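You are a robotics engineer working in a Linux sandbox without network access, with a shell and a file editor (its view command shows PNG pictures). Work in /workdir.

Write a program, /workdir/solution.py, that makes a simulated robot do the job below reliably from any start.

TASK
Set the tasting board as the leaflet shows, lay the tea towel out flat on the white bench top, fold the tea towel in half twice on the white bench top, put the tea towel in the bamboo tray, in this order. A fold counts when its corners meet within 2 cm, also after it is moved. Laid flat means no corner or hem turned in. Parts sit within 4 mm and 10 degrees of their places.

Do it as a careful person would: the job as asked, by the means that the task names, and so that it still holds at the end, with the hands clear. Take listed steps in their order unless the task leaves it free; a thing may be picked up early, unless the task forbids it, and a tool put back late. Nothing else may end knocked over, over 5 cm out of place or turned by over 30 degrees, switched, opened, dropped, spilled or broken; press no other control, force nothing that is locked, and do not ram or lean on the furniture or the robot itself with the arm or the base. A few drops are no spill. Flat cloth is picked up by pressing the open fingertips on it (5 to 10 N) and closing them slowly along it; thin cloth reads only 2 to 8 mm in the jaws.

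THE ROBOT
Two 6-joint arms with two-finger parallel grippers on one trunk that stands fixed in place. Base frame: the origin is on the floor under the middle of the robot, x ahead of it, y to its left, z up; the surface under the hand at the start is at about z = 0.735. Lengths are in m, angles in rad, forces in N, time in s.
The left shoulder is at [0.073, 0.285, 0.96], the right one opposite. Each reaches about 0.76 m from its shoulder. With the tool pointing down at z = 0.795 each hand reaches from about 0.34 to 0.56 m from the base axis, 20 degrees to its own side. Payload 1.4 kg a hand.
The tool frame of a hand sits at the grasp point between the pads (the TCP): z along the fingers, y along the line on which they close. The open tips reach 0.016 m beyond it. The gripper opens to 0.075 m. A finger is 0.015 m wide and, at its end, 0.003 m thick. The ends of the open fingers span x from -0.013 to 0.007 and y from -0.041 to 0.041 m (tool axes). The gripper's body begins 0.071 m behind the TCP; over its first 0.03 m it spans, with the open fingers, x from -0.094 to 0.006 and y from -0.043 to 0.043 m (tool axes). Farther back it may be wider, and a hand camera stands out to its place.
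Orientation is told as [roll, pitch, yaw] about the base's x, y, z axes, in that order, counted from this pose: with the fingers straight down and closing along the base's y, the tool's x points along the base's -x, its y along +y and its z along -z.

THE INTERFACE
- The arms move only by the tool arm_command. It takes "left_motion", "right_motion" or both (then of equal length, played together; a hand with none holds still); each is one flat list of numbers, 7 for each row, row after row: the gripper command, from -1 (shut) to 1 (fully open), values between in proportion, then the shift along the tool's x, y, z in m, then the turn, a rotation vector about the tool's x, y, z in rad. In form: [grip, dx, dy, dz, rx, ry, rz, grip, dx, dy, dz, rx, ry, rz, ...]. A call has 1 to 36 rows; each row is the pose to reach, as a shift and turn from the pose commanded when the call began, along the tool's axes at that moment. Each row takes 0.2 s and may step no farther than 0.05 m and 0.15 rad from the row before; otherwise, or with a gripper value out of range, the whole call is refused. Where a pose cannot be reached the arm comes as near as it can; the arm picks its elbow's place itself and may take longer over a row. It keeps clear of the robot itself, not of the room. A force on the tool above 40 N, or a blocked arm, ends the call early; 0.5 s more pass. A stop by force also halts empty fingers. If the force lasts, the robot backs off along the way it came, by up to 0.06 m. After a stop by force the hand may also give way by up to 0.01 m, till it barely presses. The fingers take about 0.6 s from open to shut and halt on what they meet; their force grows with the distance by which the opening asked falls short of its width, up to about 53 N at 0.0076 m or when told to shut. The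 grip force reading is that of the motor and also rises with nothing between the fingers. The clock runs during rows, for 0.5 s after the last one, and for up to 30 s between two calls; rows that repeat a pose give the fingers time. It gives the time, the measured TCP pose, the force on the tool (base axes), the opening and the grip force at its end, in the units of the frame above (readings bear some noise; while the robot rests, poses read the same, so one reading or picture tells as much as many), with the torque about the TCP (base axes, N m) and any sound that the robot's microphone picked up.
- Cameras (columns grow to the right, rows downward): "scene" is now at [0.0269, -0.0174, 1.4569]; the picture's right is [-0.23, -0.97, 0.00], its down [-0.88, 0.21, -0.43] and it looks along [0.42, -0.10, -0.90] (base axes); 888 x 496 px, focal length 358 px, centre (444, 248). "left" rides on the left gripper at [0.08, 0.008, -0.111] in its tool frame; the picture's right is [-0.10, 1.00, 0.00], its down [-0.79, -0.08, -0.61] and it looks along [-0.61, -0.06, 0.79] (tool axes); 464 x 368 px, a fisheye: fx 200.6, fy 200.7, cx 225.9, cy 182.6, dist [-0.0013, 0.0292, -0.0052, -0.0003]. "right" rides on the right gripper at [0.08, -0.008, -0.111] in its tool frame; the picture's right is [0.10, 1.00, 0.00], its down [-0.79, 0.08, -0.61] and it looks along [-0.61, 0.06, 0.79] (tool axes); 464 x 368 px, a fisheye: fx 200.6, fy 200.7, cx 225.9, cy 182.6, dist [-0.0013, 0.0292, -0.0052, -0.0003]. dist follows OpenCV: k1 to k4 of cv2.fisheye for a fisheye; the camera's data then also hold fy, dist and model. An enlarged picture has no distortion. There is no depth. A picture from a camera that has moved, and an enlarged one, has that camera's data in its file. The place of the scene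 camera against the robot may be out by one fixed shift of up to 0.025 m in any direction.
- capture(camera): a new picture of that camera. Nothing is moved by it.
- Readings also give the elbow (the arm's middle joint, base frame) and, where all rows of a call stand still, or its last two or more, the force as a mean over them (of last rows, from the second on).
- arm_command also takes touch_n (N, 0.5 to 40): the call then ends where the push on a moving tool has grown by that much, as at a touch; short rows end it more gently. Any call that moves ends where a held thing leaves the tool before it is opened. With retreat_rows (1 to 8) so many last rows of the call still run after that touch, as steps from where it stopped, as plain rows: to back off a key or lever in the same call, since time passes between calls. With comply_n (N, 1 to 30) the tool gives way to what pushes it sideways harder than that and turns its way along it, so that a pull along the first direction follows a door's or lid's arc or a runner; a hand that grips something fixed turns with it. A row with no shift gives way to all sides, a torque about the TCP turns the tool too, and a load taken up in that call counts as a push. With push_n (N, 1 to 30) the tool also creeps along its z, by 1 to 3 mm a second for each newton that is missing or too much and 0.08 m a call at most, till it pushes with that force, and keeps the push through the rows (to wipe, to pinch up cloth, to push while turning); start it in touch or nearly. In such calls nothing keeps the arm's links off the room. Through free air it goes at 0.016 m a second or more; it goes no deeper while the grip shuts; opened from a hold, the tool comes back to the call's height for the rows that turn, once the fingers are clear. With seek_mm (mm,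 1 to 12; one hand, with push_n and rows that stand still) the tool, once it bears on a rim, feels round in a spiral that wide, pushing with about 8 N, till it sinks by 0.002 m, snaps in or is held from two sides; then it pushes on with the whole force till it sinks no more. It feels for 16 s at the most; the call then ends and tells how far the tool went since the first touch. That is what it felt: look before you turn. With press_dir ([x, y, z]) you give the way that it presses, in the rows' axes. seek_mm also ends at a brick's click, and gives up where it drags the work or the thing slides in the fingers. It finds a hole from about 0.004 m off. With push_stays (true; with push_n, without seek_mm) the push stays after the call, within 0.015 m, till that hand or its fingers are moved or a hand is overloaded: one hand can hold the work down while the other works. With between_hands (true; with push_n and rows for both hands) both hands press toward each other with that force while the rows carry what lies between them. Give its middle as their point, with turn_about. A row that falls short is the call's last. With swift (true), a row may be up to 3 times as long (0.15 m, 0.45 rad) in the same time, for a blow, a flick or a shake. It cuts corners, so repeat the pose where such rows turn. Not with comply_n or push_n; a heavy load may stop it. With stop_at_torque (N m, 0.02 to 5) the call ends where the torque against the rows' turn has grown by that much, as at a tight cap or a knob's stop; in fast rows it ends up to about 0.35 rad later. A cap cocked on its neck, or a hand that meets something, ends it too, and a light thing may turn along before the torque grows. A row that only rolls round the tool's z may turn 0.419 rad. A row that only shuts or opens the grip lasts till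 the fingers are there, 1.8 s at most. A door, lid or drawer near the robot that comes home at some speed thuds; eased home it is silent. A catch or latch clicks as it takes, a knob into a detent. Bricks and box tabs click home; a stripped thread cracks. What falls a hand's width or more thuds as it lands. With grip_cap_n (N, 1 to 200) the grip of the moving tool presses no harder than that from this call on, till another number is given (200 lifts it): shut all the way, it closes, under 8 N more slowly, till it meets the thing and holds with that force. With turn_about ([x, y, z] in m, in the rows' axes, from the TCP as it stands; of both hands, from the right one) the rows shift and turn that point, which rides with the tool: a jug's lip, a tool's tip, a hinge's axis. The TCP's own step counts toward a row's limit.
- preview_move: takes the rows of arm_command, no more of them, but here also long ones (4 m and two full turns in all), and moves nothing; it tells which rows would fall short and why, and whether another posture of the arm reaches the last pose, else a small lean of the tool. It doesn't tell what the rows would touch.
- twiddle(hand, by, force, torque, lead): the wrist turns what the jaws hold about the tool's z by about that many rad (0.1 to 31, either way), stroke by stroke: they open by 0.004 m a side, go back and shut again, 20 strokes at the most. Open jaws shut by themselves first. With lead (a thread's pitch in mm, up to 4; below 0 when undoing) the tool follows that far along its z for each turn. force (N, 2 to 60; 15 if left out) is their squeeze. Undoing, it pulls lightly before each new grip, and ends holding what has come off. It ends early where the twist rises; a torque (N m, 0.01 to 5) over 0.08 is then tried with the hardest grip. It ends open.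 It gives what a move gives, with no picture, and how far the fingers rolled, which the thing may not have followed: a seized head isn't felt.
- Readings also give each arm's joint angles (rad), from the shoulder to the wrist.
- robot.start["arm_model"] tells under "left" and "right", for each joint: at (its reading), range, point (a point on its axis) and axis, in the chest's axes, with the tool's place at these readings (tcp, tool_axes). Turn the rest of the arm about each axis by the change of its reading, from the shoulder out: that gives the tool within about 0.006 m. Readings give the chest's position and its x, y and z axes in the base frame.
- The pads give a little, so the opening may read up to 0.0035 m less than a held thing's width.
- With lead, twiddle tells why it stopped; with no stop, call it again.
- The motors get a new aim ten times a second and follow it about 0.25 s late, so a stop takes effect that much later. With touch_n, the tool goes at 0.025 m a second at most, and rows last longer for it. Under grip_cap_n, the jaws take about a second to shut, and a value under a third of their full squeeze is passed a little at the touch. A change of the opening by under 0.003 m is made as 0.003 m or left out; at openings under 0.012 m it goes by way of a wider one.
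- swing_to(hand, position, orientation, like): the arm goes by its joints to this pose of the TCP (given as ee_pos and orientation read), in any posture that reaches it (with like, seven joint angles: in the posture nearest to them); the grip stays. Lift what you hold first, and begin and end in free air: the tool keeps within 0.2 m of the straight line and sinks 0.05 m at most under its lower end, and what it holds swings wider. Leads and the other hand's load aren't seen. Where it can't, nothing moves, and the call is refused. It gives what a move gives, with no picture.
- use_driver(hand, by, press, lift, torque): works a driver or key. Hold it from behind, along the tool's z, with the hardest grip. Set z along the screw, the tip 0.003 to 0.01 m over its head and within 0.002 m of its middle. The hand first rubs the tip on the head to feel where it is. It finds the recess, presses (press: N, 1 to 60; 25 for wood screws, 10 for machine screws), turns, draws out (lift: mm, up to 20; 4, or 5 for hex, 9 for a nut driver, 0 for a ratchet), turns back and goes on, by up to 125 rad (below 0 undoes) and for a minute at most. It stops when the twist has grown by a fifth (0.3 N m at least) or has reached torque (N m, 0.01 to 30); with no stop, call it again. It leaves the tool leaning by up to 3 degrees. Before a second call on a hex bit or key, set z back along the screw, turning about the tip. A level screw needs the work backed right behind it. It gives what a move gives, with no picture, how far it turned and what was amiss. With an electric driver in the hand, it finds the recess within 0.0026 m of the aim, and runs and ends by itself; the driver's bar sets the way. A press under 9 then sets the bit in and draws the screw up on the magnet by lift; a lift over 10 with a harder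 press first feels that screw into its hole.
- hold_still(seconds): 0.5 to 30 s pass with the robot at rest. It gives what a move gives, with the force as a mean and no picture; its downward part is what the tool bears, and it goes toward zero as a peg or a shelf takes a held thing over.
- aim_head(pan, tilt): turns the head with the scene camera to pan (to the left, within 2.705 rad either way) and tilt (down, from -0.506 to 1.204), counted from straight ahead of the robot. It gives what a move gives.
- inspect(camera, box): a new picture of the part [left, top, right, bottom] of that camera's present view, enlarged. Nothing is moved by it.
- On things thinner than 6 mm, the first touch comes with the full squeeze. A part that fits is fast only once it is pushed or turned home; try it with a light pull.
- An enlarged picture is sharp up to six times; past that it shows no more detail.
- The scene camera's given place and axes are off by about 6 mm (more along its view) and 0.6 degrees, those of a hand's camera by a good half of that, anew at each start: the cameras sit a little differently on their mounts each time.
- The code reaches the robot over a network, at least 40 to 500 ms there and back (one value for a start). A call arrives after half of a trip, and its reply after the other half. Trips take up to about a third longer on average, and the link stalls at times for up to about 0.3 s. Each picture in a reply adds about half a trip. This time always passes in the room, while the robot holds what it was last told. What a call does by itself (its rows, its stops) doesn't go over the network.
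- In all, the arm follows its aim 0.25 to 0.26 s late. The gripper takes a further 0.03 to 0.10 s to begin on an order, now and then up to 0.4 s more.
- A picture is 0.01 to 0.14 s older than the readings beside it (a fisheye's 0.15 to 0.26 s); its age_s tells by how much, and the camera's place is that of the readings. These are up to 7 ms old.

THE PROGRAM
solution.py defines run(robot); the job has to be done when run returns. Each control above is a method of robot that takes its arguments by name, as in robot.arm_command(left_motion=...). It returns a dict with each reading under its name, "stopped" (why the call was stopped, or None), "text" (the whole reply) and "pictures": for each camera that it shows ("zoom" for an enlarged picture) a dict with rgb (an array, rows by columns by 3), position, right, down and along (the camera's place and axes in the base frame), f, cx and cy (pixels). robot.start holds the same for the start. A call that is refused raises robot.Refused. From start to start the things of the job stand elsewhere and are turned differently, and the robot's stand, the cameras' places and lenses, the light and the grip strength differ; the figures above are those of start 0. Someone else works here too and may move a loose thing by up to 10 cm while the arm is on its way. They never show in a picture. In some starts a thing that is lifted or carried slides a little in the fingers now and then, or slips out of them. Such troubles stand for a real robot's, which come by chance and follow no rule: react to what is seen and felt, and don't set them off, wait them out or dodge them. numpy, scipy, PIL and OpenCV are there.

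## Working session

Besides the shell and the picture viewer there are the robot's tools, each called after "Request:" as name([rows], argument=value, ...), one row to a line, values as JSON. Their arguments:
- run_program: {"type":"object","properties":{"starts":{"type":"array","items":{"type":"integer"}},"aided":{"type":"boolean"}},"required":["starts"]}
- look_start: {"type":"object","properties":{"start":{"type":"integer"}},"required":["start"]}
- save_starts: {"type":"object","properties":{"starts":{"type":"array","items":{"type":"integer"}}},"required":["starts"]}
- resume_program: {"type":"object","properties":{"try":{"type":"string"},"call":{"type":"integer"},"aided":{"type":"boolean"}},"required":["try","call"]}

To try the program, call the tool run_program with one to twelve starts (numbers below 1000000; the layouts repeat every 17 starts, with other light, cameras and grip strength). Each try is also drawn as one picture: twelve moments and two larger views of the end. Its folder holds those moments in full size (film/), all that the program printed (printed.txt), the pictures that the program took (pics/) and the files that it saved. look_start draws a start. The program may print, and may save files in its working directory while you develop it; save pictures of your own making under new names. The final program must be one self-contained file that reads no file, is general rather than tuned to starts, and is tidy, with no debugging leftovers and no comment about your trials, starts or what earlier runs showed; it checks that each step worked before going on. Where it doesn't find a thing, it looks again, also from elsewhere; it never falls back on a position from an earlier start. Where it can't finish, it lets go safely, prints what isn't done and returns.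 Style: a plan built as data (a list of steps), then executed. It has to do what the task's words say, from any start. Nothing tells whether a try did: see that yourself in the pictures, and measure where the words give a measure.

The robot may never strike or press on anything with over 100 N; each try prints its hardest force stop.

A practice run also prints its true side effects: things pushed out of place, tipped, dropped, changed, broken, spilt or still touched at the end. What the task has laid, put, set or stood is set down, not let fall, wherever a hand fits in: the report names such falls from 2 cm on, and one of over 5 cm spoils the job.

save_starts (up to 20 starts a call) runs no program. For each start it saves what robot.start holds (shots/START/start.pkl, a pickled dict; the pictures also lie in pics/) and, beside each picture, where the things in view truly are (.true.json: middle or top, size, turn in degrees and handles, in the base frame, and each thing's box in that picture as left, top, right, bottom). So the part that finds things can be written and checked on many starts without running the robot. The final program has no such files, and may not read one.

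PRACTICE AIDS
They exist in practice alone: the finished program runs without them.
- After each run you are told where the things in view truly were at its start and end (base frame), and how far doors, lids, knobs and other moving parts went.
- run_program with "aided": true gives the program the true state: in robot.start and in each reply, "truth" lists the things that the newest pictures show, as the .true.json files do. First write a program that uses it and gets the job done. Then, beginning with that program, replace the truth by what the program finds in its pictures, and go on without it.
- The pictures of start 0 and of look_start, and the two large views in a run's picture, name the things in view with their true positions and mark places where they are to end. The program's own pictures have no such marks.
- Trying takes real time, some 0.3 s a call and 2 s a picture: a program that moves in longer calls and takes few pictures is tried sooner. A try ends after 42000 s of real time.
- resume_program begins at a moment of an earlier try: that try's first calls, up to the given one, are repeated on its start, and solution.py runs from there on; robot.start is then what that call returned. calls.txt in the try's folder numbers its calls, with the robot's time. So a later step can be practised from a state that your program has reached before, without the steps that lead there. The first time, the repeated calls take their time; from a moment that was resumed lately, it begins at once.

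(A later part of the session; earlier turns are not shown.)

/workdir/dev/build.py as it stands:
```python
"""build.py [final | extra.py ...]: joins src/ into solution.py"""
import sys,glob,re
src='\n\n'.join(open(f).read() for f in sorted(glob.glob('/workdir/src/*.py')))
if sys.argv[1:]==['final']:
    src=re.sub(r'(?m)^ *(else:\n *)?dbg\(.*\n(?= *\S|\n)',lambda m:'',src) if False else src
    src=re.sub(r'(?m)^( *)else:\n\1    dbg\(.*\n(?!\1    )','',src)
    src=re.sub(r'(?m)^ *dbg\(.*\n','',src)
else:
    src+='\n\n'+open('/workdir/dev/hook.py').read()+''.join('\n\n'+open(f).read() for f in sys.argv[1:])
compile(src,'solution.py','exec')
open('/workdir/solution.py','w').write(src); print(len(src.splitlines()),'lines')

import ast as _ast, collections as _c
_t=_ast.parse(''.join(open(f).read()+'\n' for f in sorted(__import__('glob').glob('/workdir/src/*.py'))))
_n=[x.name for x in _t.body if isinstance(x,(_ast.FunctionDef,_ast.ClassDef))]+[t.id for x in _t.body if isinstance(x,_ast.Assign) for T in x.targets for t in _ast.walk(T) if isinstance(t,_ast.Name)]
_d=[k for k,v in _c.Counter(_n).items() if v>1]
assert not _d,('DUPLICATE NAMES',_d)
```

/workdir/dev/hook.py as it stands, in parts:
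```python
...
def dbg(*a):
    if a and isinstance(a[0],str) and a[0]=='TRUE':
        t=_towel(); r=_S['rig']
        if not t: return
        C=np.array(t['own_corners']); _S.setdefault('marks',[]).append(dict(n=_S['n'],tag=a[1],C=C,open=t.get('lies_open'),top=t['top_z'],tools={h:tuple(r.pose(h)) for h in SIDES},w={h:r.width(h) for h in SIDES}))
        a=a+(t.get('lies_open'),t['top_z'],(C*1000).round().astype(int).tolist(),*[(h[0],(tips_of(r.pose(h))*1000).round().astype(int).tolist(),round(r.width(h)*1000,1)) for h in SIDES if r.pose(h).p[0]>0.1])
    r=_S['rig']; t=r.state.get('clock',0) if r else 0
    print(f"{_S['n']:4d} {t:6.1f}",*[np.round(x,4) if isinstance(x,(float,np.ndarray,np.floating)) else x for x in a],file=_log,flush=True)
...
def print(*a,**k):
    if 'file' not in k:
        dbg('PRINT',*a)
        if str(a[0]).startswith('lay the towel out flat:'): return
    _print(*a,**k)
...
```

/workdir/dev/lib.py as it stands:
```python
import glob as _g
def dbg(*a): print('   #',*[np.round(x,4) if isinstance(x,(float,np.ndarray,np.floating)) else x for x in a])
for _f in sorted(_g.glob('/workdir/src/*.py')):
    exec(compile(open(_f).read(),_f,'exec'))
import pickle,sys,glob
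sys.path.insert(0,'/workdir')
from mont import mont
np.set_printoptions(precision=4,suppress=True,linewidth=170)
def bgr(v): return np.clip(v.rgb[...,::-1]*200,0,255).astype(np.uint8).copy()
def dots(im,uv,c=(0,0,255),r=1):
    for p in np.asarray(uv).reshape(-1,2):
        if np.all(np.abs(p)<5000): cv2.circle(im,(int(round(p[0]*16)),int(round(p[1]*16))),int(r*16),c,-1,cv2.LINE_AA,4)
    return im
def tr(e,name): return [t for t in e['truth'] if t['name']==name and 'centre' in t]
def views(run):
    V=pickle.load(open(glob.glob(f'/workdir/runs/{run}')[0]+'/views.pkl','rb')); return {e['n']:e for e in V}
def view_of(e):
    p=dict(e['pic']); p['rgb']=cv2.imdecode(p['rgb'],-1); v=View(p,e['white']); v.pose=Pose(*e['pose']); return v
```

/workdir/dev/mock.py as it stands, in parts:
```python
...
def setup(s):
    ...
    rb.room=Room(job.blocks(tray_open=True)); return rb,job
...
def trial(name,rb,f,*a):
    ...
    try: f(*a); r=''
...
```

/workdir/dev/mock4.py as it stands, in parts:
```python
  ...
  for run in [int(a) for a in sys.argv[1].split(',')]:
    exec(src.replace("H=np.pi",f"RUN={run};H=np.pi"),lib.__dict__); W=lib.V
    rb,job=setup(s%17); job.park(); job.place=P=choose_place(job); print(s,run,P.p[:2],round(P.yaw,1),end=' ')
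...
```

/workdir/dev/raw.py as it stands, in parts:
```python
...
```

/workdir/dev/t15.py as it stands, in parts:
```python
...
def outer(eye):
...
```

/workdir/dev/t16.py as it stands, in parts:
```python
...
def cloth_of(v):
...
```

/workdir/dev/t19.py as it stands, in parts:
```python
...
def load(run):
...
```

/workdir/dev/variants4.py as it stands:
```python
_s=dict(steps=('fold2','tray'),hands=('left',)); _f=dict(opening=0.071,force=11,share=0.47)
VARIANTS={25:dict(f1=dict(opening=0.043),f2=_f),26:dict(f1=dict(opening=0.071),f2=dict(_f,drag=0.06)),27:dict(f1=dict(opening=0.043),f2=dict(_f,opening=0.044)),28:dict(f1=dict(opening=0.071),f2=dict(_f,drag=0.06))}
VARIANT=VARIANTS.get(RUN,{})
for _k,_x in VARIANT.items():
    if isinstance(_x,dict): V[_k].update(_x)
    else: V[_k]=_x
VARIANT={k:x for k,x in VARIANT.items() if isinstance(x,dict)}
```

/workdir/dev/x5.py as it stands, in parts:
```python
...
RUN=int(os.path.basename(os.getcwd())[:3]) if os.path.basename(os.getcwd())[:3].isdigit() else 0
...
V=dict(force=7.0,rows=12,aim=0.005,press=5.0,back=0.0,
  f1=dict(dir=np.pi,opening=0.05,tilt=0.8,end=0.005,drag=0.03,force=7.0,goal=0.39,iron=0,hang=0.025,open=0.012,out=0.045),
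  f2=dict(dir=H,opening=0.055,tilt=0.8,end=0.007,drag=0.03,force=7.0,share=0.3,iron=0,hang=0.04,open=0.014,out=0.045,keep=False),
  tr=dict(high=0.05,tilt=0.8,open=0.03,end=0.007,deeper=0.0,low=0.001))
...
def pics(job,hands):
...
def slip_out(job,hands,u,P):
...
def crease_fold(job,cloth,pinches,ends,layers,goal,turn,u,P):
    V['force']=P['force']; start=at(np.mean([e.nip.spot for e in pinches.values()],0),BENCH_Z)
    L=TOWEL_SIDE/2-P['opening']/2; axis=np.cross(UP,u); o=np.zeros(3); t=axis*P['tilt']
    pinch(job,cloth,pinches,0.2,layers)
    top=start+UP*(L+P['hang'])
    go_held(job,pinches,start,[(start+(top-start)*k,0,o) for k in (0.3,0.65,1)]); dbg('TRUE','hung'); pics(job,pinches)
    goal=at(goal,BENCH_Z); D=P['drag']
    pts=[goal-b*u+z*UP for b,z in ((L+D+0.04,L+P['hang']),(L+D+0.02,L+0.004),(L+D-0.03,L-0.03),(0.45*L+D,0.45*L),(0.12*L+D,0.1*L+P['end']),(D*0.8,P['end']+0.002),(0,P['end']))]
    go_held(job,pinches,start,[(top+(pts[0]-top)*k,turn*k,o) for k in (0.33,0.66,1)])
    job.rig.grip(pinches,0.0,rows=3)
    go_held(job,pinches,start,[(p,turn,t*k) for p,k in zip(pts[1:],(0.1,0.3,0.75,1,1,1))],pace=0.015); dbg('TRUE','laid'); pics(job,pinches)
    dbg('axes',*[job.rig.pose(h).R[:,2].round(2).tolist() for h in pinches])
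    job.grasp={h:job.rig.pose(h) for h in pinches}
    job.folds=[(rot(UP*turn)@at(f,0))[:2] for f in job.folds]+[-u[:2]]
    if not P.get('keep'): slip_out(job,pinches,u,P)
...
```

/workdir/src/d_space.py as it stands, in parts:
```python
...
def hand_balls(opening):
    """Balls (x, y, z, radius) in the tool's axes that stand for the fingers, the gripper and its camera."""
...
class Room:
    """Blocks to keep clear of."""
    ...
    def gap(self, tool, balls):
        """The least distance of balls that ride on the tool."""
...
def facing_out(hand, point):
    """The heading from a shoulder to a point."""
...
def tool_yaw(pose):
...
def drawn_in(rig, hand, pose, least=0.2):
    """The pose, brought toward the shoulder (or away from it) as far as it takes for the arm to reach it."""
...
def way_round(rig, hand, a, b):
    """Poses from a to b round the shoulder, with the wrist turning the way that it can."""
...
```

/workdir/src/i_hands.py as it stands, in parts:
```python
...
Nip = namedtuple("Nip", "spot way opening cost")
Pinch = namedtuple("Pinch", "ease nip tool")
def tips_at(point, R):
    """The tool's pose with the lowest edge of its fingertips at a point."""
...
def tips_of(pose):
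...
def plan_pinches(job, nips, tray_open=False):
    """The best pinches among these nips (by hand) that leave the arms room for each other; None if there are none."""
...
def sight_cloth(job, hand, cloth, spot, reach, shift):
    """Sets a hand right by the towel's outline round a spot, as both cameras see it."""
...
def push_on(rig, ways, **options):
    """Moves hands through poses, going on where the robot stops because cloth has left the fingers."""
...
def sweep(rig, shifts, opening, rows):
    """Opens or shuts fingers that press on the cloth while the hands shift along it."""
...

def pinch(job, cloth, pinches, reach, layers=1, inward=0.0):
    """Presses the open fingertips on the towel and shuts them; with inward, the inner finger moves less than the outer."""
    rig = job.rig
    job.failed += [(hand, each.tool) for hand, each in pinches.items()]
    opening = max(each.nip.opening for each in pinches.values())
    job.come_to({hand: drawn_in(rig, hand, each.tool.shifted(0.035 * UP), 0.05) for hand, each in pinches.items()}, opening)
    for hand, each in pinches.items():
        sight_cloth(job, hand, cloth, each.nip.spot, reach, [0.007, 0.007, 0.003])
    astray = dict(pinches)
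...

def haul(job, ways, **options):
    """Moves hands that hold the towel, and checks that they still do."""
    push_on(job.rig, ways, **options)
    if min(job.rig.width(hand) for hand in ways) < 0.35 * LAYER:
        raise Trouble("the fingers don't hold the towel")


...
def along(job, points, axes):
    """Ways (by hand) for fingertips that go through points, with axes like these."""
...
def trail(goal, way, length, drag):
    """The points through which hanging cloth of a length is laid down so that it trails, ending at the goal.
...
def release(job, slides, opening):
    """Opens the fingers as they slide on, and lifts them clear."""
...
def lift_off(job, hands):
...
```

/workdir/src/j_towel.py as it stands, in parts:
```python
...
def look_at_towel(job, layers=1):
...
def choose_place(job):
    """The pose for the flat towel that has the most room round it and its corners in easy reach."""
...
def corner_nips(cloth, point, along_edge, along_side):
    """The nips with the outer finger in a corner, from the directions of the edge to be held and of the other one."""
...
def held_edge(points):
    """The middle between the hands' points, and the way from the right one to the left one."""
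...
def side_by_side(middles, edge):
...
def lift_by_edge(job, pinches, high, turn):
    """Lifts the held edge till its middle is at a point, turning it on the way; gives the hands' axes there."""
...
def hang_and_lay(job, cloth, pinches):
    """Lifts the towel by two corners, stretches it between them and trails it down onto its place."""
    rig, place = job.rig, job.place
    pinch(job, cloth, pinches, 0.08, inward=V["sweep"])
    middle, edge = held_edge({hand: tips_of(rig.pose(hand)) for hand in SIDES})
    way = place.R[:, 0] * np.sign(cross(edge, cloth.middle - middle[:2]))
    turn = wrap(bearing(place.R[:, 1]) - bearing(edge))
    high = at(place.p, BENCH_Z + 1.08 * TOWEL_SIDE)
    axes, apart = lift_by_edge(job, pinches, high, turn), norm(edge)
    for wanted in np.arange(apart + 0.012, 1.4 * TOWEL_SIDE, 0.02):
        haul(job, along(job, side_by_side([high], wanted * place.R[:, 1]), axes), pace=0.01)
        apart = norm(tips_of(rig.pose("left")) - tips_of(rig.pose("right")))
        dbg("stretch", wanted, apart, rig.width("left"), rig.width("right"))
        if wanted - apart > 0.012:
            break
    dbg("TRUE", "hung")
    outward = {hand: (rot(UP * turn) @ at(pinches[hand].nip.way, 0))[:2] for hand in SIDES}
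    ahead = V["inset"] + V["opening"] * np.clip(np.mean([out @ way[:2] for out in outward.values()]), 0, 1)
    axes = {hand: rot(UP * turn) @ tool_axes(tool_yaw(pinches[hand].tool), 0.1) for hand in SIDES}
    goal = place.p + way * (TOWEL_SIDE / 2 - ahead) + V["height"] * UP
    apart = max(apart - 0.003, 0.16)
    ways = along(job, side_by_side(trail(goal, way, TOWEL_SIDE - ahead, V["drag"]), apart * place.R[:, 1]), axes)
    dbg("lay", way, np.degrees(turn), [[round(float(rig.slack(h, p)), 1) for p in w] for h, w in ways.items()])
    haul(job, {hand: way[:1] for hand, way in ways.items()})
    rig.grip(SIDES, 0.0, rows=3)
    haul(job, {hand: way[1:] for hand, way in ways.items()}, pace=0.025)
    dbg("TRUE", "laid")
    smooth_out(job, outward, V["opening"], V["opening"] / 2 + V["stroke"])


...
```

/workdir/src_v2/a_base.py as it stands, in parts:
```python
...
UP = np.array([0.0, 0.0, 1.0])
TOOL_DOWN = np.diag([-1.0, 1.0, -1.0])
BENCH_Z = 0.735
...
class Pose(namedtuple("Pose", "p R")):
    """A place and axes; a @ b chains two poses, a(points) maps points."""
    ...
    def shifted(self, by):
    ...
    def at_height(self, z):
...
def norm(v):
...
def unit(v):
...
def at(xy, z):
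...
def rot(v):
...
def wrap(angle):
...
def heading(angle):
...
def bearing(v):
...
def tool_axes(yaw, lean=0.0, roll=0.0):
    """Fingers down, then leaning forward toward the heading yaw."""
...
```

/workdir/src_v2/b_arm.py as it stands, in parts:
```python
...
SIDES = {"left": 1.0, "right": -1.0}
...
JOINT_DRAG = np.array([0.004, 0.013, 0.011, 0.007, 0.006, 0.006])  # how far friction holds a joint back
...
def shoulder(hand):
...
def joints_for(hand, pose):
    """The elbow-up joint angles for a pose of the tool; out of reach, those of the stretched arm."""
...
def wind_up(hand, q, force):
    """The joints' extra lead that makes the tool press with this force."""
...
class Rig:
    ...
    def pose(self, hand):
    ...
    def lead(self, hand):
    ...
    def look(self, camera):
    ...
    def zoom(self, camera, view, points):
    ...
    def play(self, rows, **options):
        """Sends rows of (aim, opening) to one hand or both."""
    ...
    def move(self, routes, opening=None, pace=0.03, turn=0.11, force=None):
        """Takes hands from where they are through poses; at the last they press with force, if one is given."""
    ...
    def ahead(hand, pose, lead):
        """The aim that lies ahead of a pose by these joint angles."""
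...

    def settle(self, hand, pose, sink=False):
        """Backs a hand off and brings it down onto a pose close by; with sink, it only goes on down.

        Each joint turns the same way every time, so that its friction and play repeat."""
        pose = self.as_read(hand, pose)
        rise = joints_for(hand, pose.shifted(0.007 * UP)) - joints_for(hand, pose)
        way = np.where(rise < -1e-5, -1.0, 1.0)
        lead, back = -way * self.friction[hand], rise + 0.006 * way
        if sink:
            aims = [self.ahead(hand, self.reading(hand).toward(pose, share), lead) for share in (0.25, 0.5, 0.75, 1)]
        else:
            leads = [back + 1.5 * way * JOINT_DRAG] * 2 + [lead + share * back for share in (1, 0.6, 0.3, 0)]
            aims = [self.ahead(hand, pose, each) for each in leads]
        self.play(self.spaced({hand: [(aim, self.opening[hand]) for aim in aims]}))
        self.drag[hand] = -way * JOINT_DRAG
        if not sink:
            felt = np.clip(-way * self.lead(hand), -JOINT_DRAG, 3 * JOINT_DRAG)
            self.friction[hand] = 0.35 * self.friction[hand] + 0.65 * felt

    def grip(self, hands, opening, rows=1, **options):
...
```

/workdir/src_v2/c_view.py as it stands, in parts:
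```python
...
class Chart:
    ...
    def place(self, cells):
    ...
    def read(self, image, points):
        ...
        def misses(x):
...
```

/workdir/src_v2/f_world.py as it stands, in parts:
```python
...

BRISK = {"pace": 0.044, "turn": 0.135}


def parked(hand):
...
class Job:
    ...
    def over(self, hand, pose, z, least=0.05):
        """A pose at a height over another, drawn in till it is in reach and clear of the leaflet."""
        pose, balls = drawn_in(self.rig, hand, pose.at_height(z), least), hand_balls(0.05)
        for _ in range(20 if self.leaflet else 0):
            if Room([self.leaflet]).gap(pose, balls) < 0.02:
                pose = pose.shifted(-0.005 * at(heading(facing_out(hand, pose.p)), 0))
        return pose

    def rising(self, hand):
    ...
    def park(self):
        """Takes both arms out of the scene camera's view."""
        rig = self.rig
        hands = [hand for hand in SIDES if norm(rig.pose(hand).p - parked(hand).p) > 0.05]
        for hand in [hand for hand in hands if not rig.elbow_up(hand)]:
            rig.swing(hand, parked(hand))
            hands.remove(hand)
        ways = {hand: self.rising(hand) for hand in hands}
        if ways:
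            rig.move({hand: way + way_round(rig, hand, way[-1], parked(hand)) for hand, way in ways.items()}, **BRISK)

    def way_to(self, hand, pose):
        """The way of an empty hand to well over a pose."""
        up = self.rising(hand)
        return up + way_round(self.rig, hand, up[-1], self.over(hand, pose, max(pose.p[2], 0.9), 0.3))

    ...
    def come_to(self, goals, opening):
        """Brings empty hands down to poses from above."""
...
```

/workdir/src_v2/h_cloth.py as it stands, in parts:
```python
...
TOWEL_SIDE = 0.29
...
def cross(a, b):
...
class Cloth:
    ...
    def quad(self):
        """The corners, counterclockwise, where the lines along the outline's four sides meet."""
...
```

```bash
cd /workdir; cp -r src src_v3; python3 - <<'E'
import re
p='src/b_arm.py'; s=open(p).read()
s=s.replace('''    def settle(self, hand, pose, sink=False):
        """Backs a hand off and brings it down onto a pose close by; with sink, it only goes on down.
''','''    def settle(self, hand, pose, sink=False, press=0.0):
        """Backs a hand off and brings it down onto a pose close by; with sink, it only goes on down, and may press.
''')
s=s.replace('''for share in (0.25, 0.5, 0.75, 1)]
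        else:''','''for share in (0.25, 0.5, 0.75, 1)]
            if press:
                aims.append(self.ahead(hand, pose, lead + wind_up(hand, joints_for(hand, pose), -press * UP)))
        else:''')
open(p,'w').write(s)
p='src/i_hands.py'; s=open(p).read()
a=s.index('def pinch(job'); b=s.index('def haul(')
s=s[:a]+'''def press_on(job, cloth, pinches, force, within, layers=1, reach=0.2):
    """Sets the fingertips down on the towel by eye, within so much of their spots, and presses."""
    rig = job.rig
    opening = max(each.nip.opening for each in pinches.values())
    job.come_to({hand: drawn_in(rig, hand, each.tool.shifted(0.035 * UP), 0.05) for hand, each in pinches.items()}, opening)
    for hand, each in pinches.items():
        sight_cloth(job, hand, cloth, each.nip.spot, reach, [0.007, 0.007, 0.003])
    push_on(rig, {hand: [each.tool.shifted(0.018 * UP)] for hand, each in pinches.items()}, pace=0.012)
    for hand, each in pinches.items():
        spot, tool, bias = each.nip.spot, each.tool.shifted(0.001 * (layers - 1) * UP), np.zeros(3)
        for _ in range(3):
            for _ in range(4):
                rig.settle(hand, tool.shifted(bias + (0.006 + 0.002 * layers) * UP))
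                sight_cloth(job, hand, cloth, spot, reach, [0.005, 0.005, 0.002])
                dbg("hover", hand, (rig.pose(hand).p - tool.p - bias) * 1e3)
                if norm((rig.pose(hand).p - tool.p - bias)[:2]) < within:
                    break
            rig.settle(hand, rig.pose(hand).at_height(tool.p[2]), sink=True, press=force)
            sunk = tool.p[2] - rig.pose(hand).p[2]
            if rig.state[hand + "_contact_force"][2] > 4:
                rig.offset[hand] = rig.offset[hand] + sunk * UP
            sight_cloth(job, hand, cloth, spot, reach, [0.005, 0.005, 0.0005])
            miss = at(rig.pose(hand).p - tool.p, 0)
            dbg("pressed", hand, sunk * 1e3, (rig.pose(hand).p - tool.p) * 1e3, rig.state[hand + "_contact_force"])
            if abs(miss[:2] @ each.nip.way) < 1.2 * within and norm(miss) < 2 * within:
                break
            bias = bias - 0.5 * miss
    dbg("TRUE", "pressed")


def pinch(job, cloth, pinches, force, within, layers=1, inward=0.0, reach=0.2):
    """Presses the open fingertips on the towel and shuts them; with inward, the inner finger moves less than the outer."""
    rig = job.rig
    job.failed += [(hand, each.tool) for hand, each in pinches.items()]
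    press_on(job, cloth, pinches, force, within, layers, reach)
    sweep(rig, {hand: -inward * each.nip.opening / 2 * each.nip.way for hand, each in pinches.items()}, 0.0, 12)
    rig.grip(pinches, 0.0, rows=2, grip_cap_n=200)
    dbg("TRUE", "shut")
    haul(job, {hand: [rig.pose(hand).shifted(0.015 * UP)] for hand in pinches}, pace=0.008)
    dbg("TRUE", "lifted")
    del job.failed[-len(pinches):]


'''+s[b:]
open(p,'w').write(s)
p='src/j_towel.py'; s=open(p).read()
s=s.replace('pinch(job, cloth, pinches, 0.08, inward=V["sweep"])','pinch(job, cloth, pinches, 7.0, 0.004, inward=V["sweep"], reach=0.08)')
open(p,'w').write(s)
p='dev/x5.py'; s=open(p).read()
s=s.replace("pinch(job,cloth,pinches,0.2,layers)","pinch(job,cloth,pinches,P['force'],0.002,layers)")
open(p,'w').write(s)
E
cat > dev/x6.py <<'E'
V.update(inset=0.010,opening=0.048,angle=0,sweep=1.0,drag=0.07,height=0.004,stroke=0.008,back=0.004,miss=0.008)
def nearest_hand(spot): return min(SIDES,key=lambda h:norm(spot-shoulder(h)[:2]))
def ears(cloth):
    q=cloth.quad(); return [(c,unit(c-q.mean(0)),m) for c,m in zip(q,cloth.misses(q))]
def drags(job):
    rig=job.rig
    for which,forces in ((0,(1.0,3.0,10.0)),(1,(6.0,2.0,0.0))):
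        cloth=look_at_towel(job); E=sorted(sorted(ears(cloth),key=lambda e:e[0][0])[:2],key=lambda e:e[0][1]); c,out,m=E[which]
        spot=c-(m+(0.012,0.008)[which])*out; hand=nearest_hand(spot)
        p=plan_pinches(job,{hand:[Nip(spot,out,0.0,0.0)]}); dbg('ear',c,m,hand)
        press_on(job,cloth,p,forces[0],0.003,2,0.12); tool=rig.pose(hand)
        for f in forces:
            tool=rig.pose(hand).shifted(at(-0.016*out,0))
            rig.move({hand:[rig.pose(hand)]},force=-f*UP); lead=rig.aim[hand]
            rig.play({hand:[(lead.shifted(at(-0.016*out*k/6,0)),0.0) for k in range(1,7)]})
            dbg('force',f,rig.state[hand+'_contact_force']); dbg('TRUE','dragged'); pics(job,[hand])
        lift_off(job,[hand])
    look_at_towel(job)
def flip(job):
    P=V['fl']; rig,place=job.rig,job.place; cloth=look_at_towel(job); V['angle']=P['angle']
    q=cloth.quad(); i=int(np.argmax((q+np.roll(q,-1,0))[:,0])); a,b=q[i],q[(i+1)%4]
    pinches=plan_pinches(job,{'right':corner_nips(cloth,a,unit(b-a),unit(q[i-1]-a)),'left':corner_nips(cloth,b,unit(a-b),unit(q[(i+2)%4]-b))})
    pinch(job,cloth,pinches,7.0,0.004,inward=1.0,reach=0.08)
    middle,edge=held_edge({h:tips_of(rig.pose(h)) for h in SIDES}); way=-place.R[:,0]
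    turn=wrap(bearing(place.R[:,1])-bearing(edge)); high=at(place.p,BENCH_Z+1.08*TOWEL_SIDE)
    axes,apart=lift_by_edge(job,pinches,high,turn),norm(edge)
    for wanted in np.arange(apart+0.012,1.4*TOWEL_SIDE,0.02):
        haul(job,along(job,side_by_side([high],wanted*place.R[:,1]),axes),pace=0.01)
        apart=norm(tips_of(rig.pose('left'))-tips_of(rig.pose('right')))
        if wanted-apart>0.012: break
    dbg('TRUE','hung'); dbg('pic','scene',rig.zoom('scene',rig.look('scene'),at(high,0.87)+0.2*np.concatenate([np.eye(3),-np.eye(3)])) and 0)
    goal=place.p+way*(TOWEL_SIDE/2-0.03)+V['height']*UP; ways={h:[] for h in SIDES}
    for point,k in zip(trail(goal,way,TOWEL_SIDE-0.02,0.05),(0.3,0.3,0.4,0.8,1,1)):
        axes={h:rot(np.cross(UP,way)*P['tilt']*k)@rot(UP*turn)@tool_axes(tool_yaw(pinches[h].tool),0.0) for h in SIDES}
        step=along(job,side_by_side([point],(apart-0.003)*place.R[:,1]),axes); ways={h:w+step[h] for h,w in ways.items()}
    haul(job,{h:w[:1] for h,w in ways.items()}); rig.grip(SIDES,0.0,rows=3); haul(job,{h:w[1:] for h,w in ways.items()},pace=0.025)
    dbg('TRUE','laid'); dbg('axes',*[rig.pose(h).R[:,2].round(2).tolist() for h in SIDES]); pics(job,SIDES)
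    slip_out(job,SIDES,way,dict(open=0.012,out=0.04)); lift_off(job,SIDES); look_at_towel(job)
def stroke(job,cloth,c,out,start):
    rig=job.rig; hand=nearest_hand(c); small=0.008
    p=plan_pinches(job,{hand:[Nip(c-(start-0.035)*out,out,0.075,0.0)]})
    if not p: return dbg('no stroke')
    R=rot(np.cross(at(out,0),UP)*V['roll'])@p[hand].tool.R; spot=c-(start-small/2)*out
    press_on(job,cloth,{hand:Pinch(0,Nip(spot,out,small,0.0),tips_at(at(spot,BENCH_Z+0.001),R))},4.0,0.005,1,0.15)
    sweep(rig,{hand:(0.075-small)/2*out},0.075,10); dbg('TRUE','stroked'); pics(job,[hand]); lift_off(job,[hand])
def strokes(job):
    for _ in range(V['rounds']):
        cloth=look_at_towel(job); E=[e for e in ears(cloth) if e[2]>0.007]; dbg('ears',*[round(e[2]*1e3) for e in ears(cloth)])
        for c,out,m in E: stroke(job,cloth,c,out,min(2*m+0.02,0.085))
        if not E: break
    look_at_towel(job)
V.update(fl=dict(angle=0,tilt=0.75),roll=0.03,rounds=2)
exec(open('/workdir/dev/variants6.py').read())
E
cat > dev/variants6.py <<'E'
VARIANTS={29:dict(steps=('drags',)),30:dict(steps=('flip','strokes'))}
VARIANT=VARIANTS.get(RUN,{})
for _k,_x in VARIANT.items():
    if isinstance(_x,dict): V[_k].update(_x)
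    else: V[_k]=_x
E
cat > dev/mock6.py <<'E'
import mock,lib,sys
from mock import *
lib.dbg=lambda *a:None; lib._towel=lambda:None
src=open('x5.py').read()+open('x6.py').read()
W=views(sys.argv[2]); cloth=cloth_of(view_of(W[int(sys.argv[3])])); s=int(sys.argv[2].split('start')[1])
for run in [int(a) for a in sys.argv[1].split(',')]:
    exec(src.replace("H=np.pi",f"RUN={run};H=np.pi"),lib.__dict__)
    rb,job=setup(s%17); job.park(); job.place=P=choose_place(job); print(s,run,P.p[:2],round(P.yaw,1),end=' ')
    job.rig.zoom=job.rig.look=lambda *a:None; lib.look_at_towel=lambda job,l=1:(job.park(),cloth)[1]
    for n in lib.V['steps']: trial(n,rb,getattr(lib,n),job)
    print()
E
cd dev; sed -i 's/s.st\[h+._joint angles.\]=np.insert/s.st[h+"_contact_force"]=[0,0,0]; &/' mock.py; python3 build.py x5.py x6.py; python3 mock6.py 29,30 018_start192 630
```

```text
2517 lines
192 29 [0.4 0.1] 0.0 drags[slack 1.22 gap 293 clear 33  0s] 
192 30 [0.4 0.1] 0.0 flip[slack -0.07 gap 15 clear -5 ('r', [0.54, -0.22, 0.91], 4, 'come_to') 1s] strokes[slack 0.18 gap 58 clear 13  1s] 
```

```bash
cd /workdir; python3 - <<'E'
p='src/f_world.py'; s=open(p).read()
s=s.replace('''        pose, balls = drawn_in(self.rig, hand, pose.at_height(z), least), hand_balls(0.05)
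        for _ in range(20 if self.leaflet else 0):
            if Room([self.leaflet]).gap(pose, balls) < 0.02:
                pose = pose.shifted(-0.005 * at(heading(facing_out(hand, pose.p)), 0))
        return pose
''','''        pose = drawn_in(self.rig, hand, pose.at_height(z), least)
        for _ in range(24 if self.leaflet else 0):
            if Room([self.leaflet]).gap(pose, OPEN_HAND) > 0.02:
                break
            pose = pose.shifted(-0.005 * at(heading(facing_out(hand, pose.p)), 0))
        return pose

    def round_to(self, hand, a, b):
        """The way of an empty hand between two poses well over the bench."""
        return [self.over(hand, pose, pose.p[2], 0.0) for pose in way_round(self.rig, hand, a, b)]
''')
s=s.replace("way + way_round(rig, hand, way[-1], parked(hand))","way + self.round_to(hand, way[-1], parked(hand))")
s=s.replace("return up + way_round(self.rig, hand, up[-1], self.over(","return up + self.round_to(hand, up[-1], self.over(")
s=s.replace('''BRISK = {"pace": 0.044, "turn": 0.135}
''','''BRISK = {"pace": 0.044, "turn": 0.135}
OPEN_HAND = hand_balls(0.05)
''')
open(p,'w').write(s)
E
cd dev; python3 build.py x5.py x6.py; python3 mock6.py 30 018_start192 630
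```

```text
2523 lines
192 30 [0.4 0.1] 0.0 flip[slack -0.07 gap 15 clear -2 ('l', [0.3, 0.3, 0.77], 8, 'push_on') 1s] strokes[slack 0.18 gap 58 clear 13  1s] 
```

Request:
resume_program(try="018_start192", call=643, aided=true)

```text
start 192: the program ran to its end; ended at 851 s after 113 calls; force stops 0; side effects: none; picture: runs/029_start192/film.png
truly, at the start (base frame, m): tasting board middle [0.454, -0.219, 0.743], turned -92.0 degrees; clay teapot middle [0.318, -0.077, 0.759], turned 92.0 degrees; teapot lid middle [0.326, -0.301, 0.748], turned -109.0 degrees; tasting cup middle [0.21, -0.14, 0.752], turned -38.0 degrees; tasting cup middle [0.381, -0.417, 0.752], turned 83.0 degrees; tasting cup middle [0.228, -0.303, 0.752], turned -11.0 degrees; tea towel middle [0.467, 0.081, 0.751], its own corners [[0.465, 0.196, 0.736], [0.42, 0.104, 0.736], [0.512, -0.022, 0.736], [0.537, 0.136, 0.736]], 30% lying open; white bench top top [0.52, 0.09, 0.735], turned -90.0 degrees; bamboo tray top [0.36, 0.425, 0.739], turned -90.0 degrees; bamboo tray middle [0.36, 0.425, 0.746], turned -90.0 degrees; dosing cup middle [0.37, -0.75, 0.754], turned -90.0 degrees; dosing cup middle [0.44, -0.76, 0.754], turned -90.0 degrees; dosing cup middle [0.365, -0.82, 0.754], turned -90.0 degrees
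truly, at the end (base frame, m): tasting board middle [0.454, -0.219, 0.743], turned -92.0 degrees; clay teapot middle [0.489, -0.222, 0.769], turned -91.0 degrees; teapot lid middle [0.491, -0.22, 0.799], turned -101.0 degrees; tasting cup middle [0.21, -0.14, 0.752], turned -38.0 degrees; tasting cup middle [0.415, -0.217, 0.762], turned 102.0 degrees; tasting cup middle [0.228, -0.303, 0.752], turned -11.0 degrees; tea towel middle [0.432, 0.071, 0.737], its own corners [[0.331, 0.212, 0.736], [0.324, -0.016, 0.736], [0.531, -0.079, 0.736], [0.57, 0.187, 0.736]], 94% lying open; white bench top top [0.52, 0.09, 0.735], turned -90.0 degrees; bamboo tray top [0.36, 0.425, 0.739], turned -90.0 degrees; bamboo tray middle [0.36, 0.425, 0.746], turned -90.0 degrees; dosing cup middle [0.37, -0.75, 0.754], turned -90.0 degrees
run 29 {'steps': ('drags',)}
drags 0.94 0.75 [216 228 240 269 319 353]
real 1321 clock 849.4 calls 113
```

```bash
cd /workdir/dev; grep -E "TRUE|ear|force|hover|pressed|STOP|Trace" ../runs/029*/dbg.txt | sed -e 's/TRUE //' -e 's/, / /g' | awk '{$2="";print}' | cut -c1-160;  grep " pic " ../runs/029*/dbg.txt | awk '{printf "%s%s ",$1,substr($4,1,1)}'
```

```text
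0  V 29 {'force': 7.0 'rows': 12 'aim': 0.005 'press': 5.0 'back': 0.004 'f1': {'dir': 3.141592653589793 'opening': 0.05 'tilt': 0.8 'end': 0.005 'drag': 0.03 '
24  look 0.95 0.751 [[331 202 736] [321 -20 736] [531 -79 736] [570 187 736]]
24  ear [ 0.258 -0.053] 0.0359 right
33  hover right [-3.928 4.271 12.424]
36  hover right [-2.666 2.734 12.227]
39  hover right [-2.809 0.835 9.087]
42  pressed right -1.5866 [-2.844 1.814 1.592] [-0.4 0.4 1.9]
42  pressed 0.95 0.751 [[331 202 736] [321 -20 738] [531 -79 736] [570 187 736]] ('r' [292 -21 739] 0.0)
44  force 1.0 [-2.0 -3.9 0.8]
44  dragged 0.94 0.752 [[331 202 736] [328 -12 736] [531 -79 736] [570 187 736]] ('r' [298 -11 739] 0.0)
48  force 3.0 [-2.4 -2.9 2.4]
48  dragged 0.93 0.756 [[331 202 736] [331 -6 738] [531 -80 736] [570 187 736]] ('r' [302 -5 738] 0.0)
52  force 10.0 [-2.4 -2.4 9.2]
52  dragged 0.93 0.756 [[331 202 736] [330 -6 738] [531 -80 736] [570 187 736]] ('r' [301 -5 736] 0.0)
65  look 0.94 0.751 [[331 202 736] [324 -16 736] [531 -79 736] [570 187 736]]
65  ear [0.292 0.24 ] 0.0285 left
73  hover left [ 2.821 4.707 10.223]
76  hover left [ 2.36 3.514 10.669]
79  hover left [0.334 2.448 9.991]
82  pressed left -1.5913 [ 1.056 6.756 -0.127] [0.0 -1.3 7.6]
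85  hover left [ 2.5 1.919 10.669]
88  hover left [0.674 0.795 9.48 ]
91  pressed left 0.3198 [ 0.889 -0.689 -0.018] [0.2 -0.5 7.6]
91  pressed 0.94 0.75 [[326 213 735] [324 -16 736] [531 -79 736] [570 187 736]] ('l' [316 211 737] 0.0)
93  force 6.0 [-2.9 2.2 7.8]
93  dragged 0.94 0.75 [[327 213 735] [324 -16 736] [531 -79 736] [570 187 736]] ('l' [317 209 737] 0.0)
97  force 2.0 [-3.5 1.9 5.1]
97  dragged 0.94 0.75 [[332 210 735] [324 -16 736] [531 -79 736] [570 187 736]] ('l' [322 206 738] 0.0)
101  force 0.0 [-1.5 1.0 1.6]
101  dragged 0.92 0.754 [[341 205 736] [324 -16 736] [531 -79 736] [570 187 736]] ('l' [331 201 738] 0.0)
113  look 0.94 0.75 [[331 212 736] [324 -16 736] [531 -79 736] [570 187 736]]
46r 50r 54r 95l 99l 103l 
```

Request:
resume_program(try="018_start192", call=643, aided=true)

```text
start 192: the program ran to its end; ended at 865 s after 125 calls; force stops 0; side effects: none; picture: runs/030_start192/film.png
truly, at the start (base frame, m): tasting board middle [0.454, -0.219, 0.743], turned -92.0 degrees; clay teapot middle [0.318, -0.077, 0.759], turned 92.0 degrees; teapot lid middle [0.326, -0.301, 0.748], turned -109.0 degrees; tasting cup middle [0.21, -0.14, 0.752], turned -38.0 degrees; tasting cup middle [0.381, -0.417, 0.752], turned 83.0 degrees; tasting cup middle [0.228, -0.303, 0.752], turned -11.0 degrees; tea towel middle [0.467, 0.081, 0.751], its own corners [[0.465, 0.196, 0.736], [0.42, 0.104, 0.736], [0.512, -0.022, 0.736], [0.537, 0.136, 0.736]], 30% lying open; white bench top top [0.52, 0.09, 0.735], turned -90.0 degrees; bamboo tray top [0.36, 0.425, 0.739], turned -90.0 degrees; bamboo tray middle [0.36, 0.425, 0.746], turned -90.0 degrees; dosing cup middle [0.37, -0.75, 0.754], turned -90.0 degrees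; dosing cup middle [0.44, -0.76, 0.754], turned -90.0 degrees; dosing cup middle [0.365, -0.82, 0.754], turned -90.0 degrees
truly, at the end (base frame, m): tasting board middle [0.454, -0.219, 0.743], turned -92.0 degrees; clay teapot middle [0.489, -0.222, 0.769], turned -91.0 degrees; teapot lid middle [0.491, -0.22, 0.799], turned -101.0 degrees; tasting cup middle [0.21, -0.14, 0.752], turned -38.0 degrees; tasting cup middle [0.415, -0.217, 0.762], turned 102.0 degrees; tasting cup middle [0.228, -0.303, 0.752], turned -11.0 degrees; tea towel middle [0.403, 0.106, 0.74], its own corners [[0.553, 0.224, 0.748], [0.476, -0.019, 0.763], [0.326, 0.034, 0.745], [0.32, 0.223, 0.738]], 73% lying open; white bench top top [0.52, 0.09, 0.735], turned -90.0 degrees; bamboo tray top [0.36, 0.425, 0.739], turned -90.0 degrees; bamboo tray middle [0.36, 0.425, 0.746], turned -90.0 degrees
run 30 {'steps': ('flip', 'strokes')}
flip: stopped in row 8 (left hand): the arm was blocked (arm near the other arm); the commanded pose is now the measured one
flip 0.73 0.776 [160 189 233 255 289 296]
real 318 clock 865.0 calls 125
```

```bash
cd /workdir/dev; grep -E "TRUE|ear|axes|hover|pressed|STOP|Trace" ../runs/030*/dbg.txt | grep -v " V 30" | sed -e 's/TRUE //' -e 's/, / /g' | awk '{$2="";print}' | cut -c1-190;  grep " pic " ../runs/030*/dbg.txt | awk '{printf "%s%s ",$1,substr($4,1,1)}'
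```

```text
24  look 0.95 0.751 [[331 202 736] [321 -20 736] [531 -79 736] [570 187 736]]
34  hover right [-5.306 4.065 11.213]
37  hover right [-2.156 5.483 11.101]
40  hover right [-1.174 5.524 10.993]
43  hover right [-1.23 3.289 11.38 ]
46  pressed right -7.7795 [12.067 0.815 0.349] [-3.8 -2.6 12.6]
49  hover right [-3.647 4.457 3.353]
52  hover right [-2.184 2.14 8.542]
55  pressed right -0.6416 [-4.404 0.009 -0.02 ] [-0.7 -0.5 9.0]
58  hover left [ 5.104 7.142 10.052]
61  hover left [2.963 7.537 7.174]
64  hover left [1.075 7.209 5.174]
67  hover left [-0.185 8.419 4.335]
70  pressed left -1.8355 [ 4.693 10.555 0.075] [1.1 -0.1 8.8]
73  hover left [1.759 6.535 6.165]
76  hover left [ 1.74 5.039 10.63 ]
79  hover left [ 1.697 5.6 10.673]
82  hover left [ 1.751 5.952 11.588]
85  pressed left -2.3876 [ 6.252 5.136 -0.151] [-1.5 -0.1 9.4]
88  hover left [-1.3 7.162 0.878]
91  hover left [ 2.956 4.276 10.647]
94  hover left [0.486 5.018 8.264]
97  hover left [ 2.213 4.752 13.97 ]
100  pressed left -0.9701 [ 1.33 -0.076 0.263] [-0.5 -1.6 8.7]
100  pressed 0.94 0.751 [[331 202 736] [321 -20 736] [536 -80 735] [567 188 735]] ('l' [565 164 736] 47.9) ('r' [523 -47 736] 46.5)
102  shut 0.86 0.754 [[333 200 736] [336 -23 736] [542 -50 736] [565 154 735]] ('l' [562 148 736] 2.4) ('r' [524 -31 736] 3.5)
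103  lifted 0.84 0.762 [[333 199 736] [336 -23 736] [541 -46 739] [568 160 738]] ('l' [568 152 753] 2.4) ('r' [524 -29 751] 3.2)
106  hung 0.16 1.064 [[409 223 788] [412 -24 829] [426 1 1040] [434 209 1032]] ('l' [436 205 1048] 2.4) ('r' [405 9 1054] 3.2)
111  laid 0.74 0.765 [[551 226 747] [497 -28 765] [322 22 738] [321 210 739]] ('l' [321 206 748] 2.4) ('r' [293 29 753] 3.2)
111  axes [0.29 0.05 -0.96] [0.43 0.3 -0.85]
117  opened 0.76 0.771 [[551 225 748] [497 -28 765] [326 21 743] [317 216 738]] ('l' [324 211 748] 12.3) ('r' [295 29 758] 12.3)
118  STOP stopped in row 8 (left hand): the arm was blocked (arm near the other arm); the ('l' [0.312 0.213 0.771] [-1.4 0.1 -0.2]) ('r' [0.288 0.091 0.783] [0.6 2.7 -0.3]) gap -0.030
118  PRINT flip: stopped in row 8 (left hand): the arm was blocked (arm near the other arm); the commanded pose is now the measured one
120  opened 0.7 0.774 [[553 224 748] [473 -19 764] [327 65 748] [320 223 738]] ('l' [310 214 754] 36.4) ('r' [291 91 765] 36.0)
108s 113l 115r 
```

View /workdir/runs/030_start192/film.png

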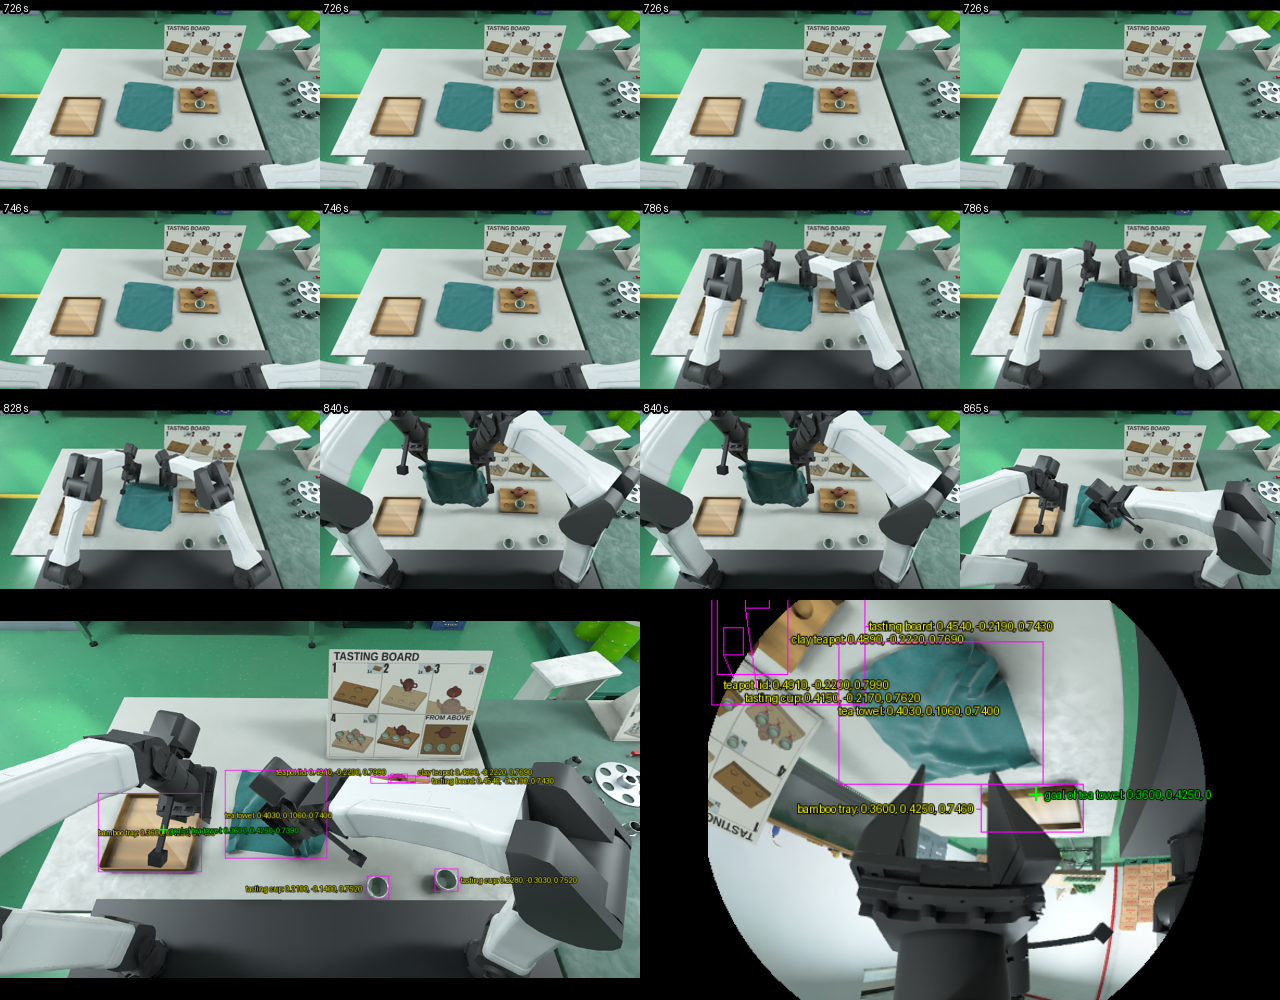

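```bash
cd /workdir/dev; cat > t26.py <<'E'
from lib import *
C=pickle.load(open(glob.glob(f'../runs/{sys.argv[1]}*')[0]+'/calls.pkl','rb')); h=sys.argv[2]
def rd(st): return Pose(np.array(st[h+'_ee_pos']),Rotation.from_euler('xyz',st[h+'_orientation']).as_matrix()@TOOL_DOWN)
for c in C:
    if int(sys.argv[3])<=c['n']<=int(sys.argv[4]) and h+'_motion' in c['k']:
        a=Pose(*c['aim'][h]); m=np.reshape(c['k'][h+'_motion'],(-1,7))[-1]; a=a@Pose(m[1:4],rot(m[4:])); r=rd(c['st'])
        print(c['n'],(r.p*1000).round(1),((joints_for(h,a)-joints_for(h,r))*1000).round(0),(joints_for(h,r)*1000).round(0),c['st'][h+'_contact_force'])
E
python3 t26.py 030 left 27 100; python3 raw.py 3 450 030:108,113,115
```

```text
31 [579.1 163.2 767.6] [ 10.  -0.  35. -25.  -4.  -4.] [ 259. 1083. 1032.  669. 1598.   87.] [-8.4, 2.0, 1.4]
56 [581.  163.3 760.7] [ 11.   2.  43. -30.  -5.  -5.] [ 258. 1098. 1033.  649. 1599.   88.] [-2.3, 0.7, 2.0]
59 [579.2 163.3 757.8] [ 15.  -5.  44. -26.  -7.  -9.] [ 259. 1094. 1053.  633. 1597.   82.] [2.9, -0.4, 0.5]
62 [576.2 162.5 755.4] [ 16.  -7.  32. -23.  -4.  -5.] [ 260. 1092. 1065.  629. 1589.   74.] [-1.8, 0.7, 1.1]
65 [577.  160.8 755.6] [ 14. -15.  40. -22.  -5.  -5.] [ 263. 1092. 1065.  624. 1593.   82.] [5.6, -1.3, -1.2]
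68 [578.3 165.8 752.5] [12. 35. 64.  1. -1. -6.] [ 251. 1097. 1069.  615. 1584.   79.] [2.4, -1.1, 7.9]
71 [572.9 156.3 758.1] [ 16. -17.  36. -21.  -5.  -8.] [ 273. 1075. 1089.  617. 1587.   67.] [1.5, -0.2, 0.6]
74 [573.8 156.  761.6] [ 18. -12.  39. -25.  -0.  -7.] [ 272. 1068. 1088.  621. 1590.   91.] [1.1, 0.4, -0.1]
77 [575.  156.9 761.1] [ 16.  -7.  31. -17.  -2.  -4.] [ 271. 1069. 1090.  613. 1593.   89.] [-3.9, 0.4, 0.5]
80 [574.3 157.2 761.6] [ 14.  -1.  30. -23.  -6.  -7.] [ 271. 1070. 1085.  623. 1597.   94.] [-8.8, 1.9, 1.5]
83 [575.6 161.7 752.3] [13. 42. 65. -3. -1. -2.] [ 262. 1090. 1082.  608. 1593.   89.] [3.5, -1.5, 8.7]
86 [564.7 154.1 754.4] [ 14. -20.  40. -22.  -7. -11.] [ 280. 1055. 1143.  590. 1593.   98.] [2.6, -1.1, 0.2]
89 [569.2 152.3 763.6] [ 16. -12.  43. -28.  -4.  -7.] [ 280. 1049. 1118.  610. 1587.   89.] [1.9, -0.9, 0.7]
92 [568.  153.4 760.5] [ 15. -10.  29. -16.  -3.  -4.] [ 279. 1048. 1133.  596. 1590.   93.] [3.2, -1.2, -0.3]
95 [570.7 153.4 765.4] [ 13.  -2.  35. -23.  -7.  -6.] [ 280. 1046. 1116.  610. 1597.   99.] [2.2, -0.8, 0.8]
98 [570.  157.4 752.3] [11. 40. 62. -2. -6. -4.] [ 273. 1071. 1122.  589. 1598.   97.] [-4.4, 0.7, 9.6]
```

View /workdir/pics/a.png

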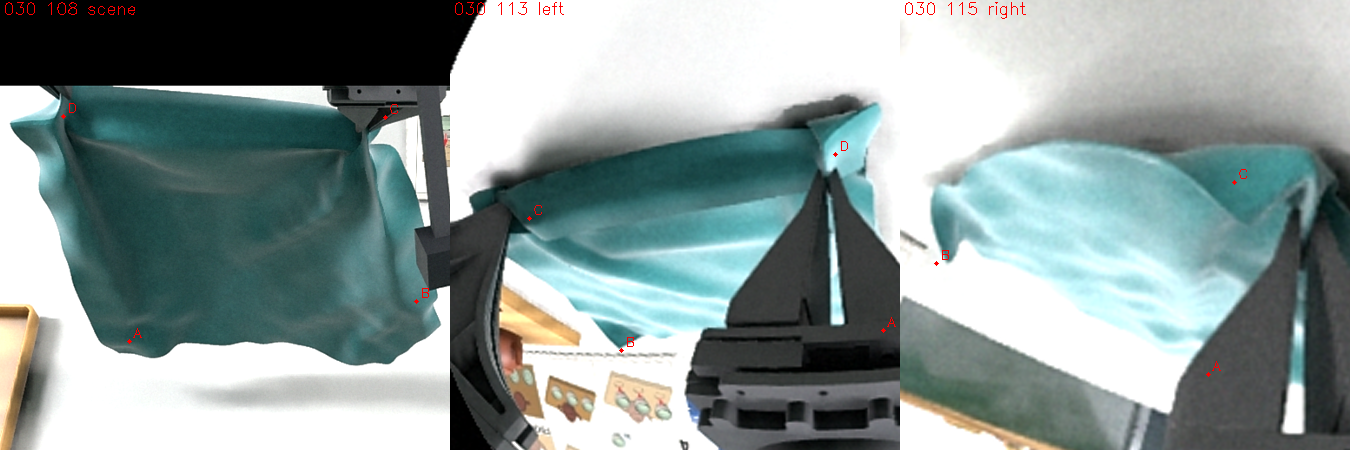

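```bash
cd /workdir; python3 - <<'E'
p='src/b_arm.py'; s=open(p).read()
s=s.replace('''            felt = np.clip(-way * self.lead(hand), -JOINT_DRAG, 3 * JOINT_DRAG)
''','''            felt = np.clip(-way * self.lead(hand), -0.03, 0.045)
''')
open(p,'w').write(s)
p='dev/x6.py'; s=open(p).read()
s=s.replace("slip_out(job,SIDES,way,dict(open=0.012,out=0.04)); lift_off(job,SIDES); look_at_towel(job)","release(job,{h:0.02*way for h in SIDES},0.02); look_at_towel(job)")
s=s.replace("goal=place.p+way*(TOWEL_SIDE/2-0.03)","goal=place.p+way*(TOWEL_SIDE/2-0.05)").replace("fl=dict(angle=0,tilt=0.75)","fl=dict(angle=H/2,tilt=0.15)")
s=s.replace("pinch(job,cloth,pinches,7.0,0.004,inward=1.0,reach=0.08)","pinch(job,cloth,pinches,7.0,0.005,inward=1.0,reach=0.08)")
open(p,'w').write(s)
E
cd dev; sed -i "s/30:dict(steps=('flip','strokes'))/31:dict(steps=('flip','strokes'))/" variants6.py; python3 build.py x5.py x6.py; python3 mock6.py 31 018_start192 630
```

```text
2523 lines
192 31 [0.4 0.1] 0.0 flip[slack 0.51 gap -4 clear 2 ['flip', 'pinch', 'grip'] 1s] strokes[slack 0.17 gap 58 clear 13  1s] 
```

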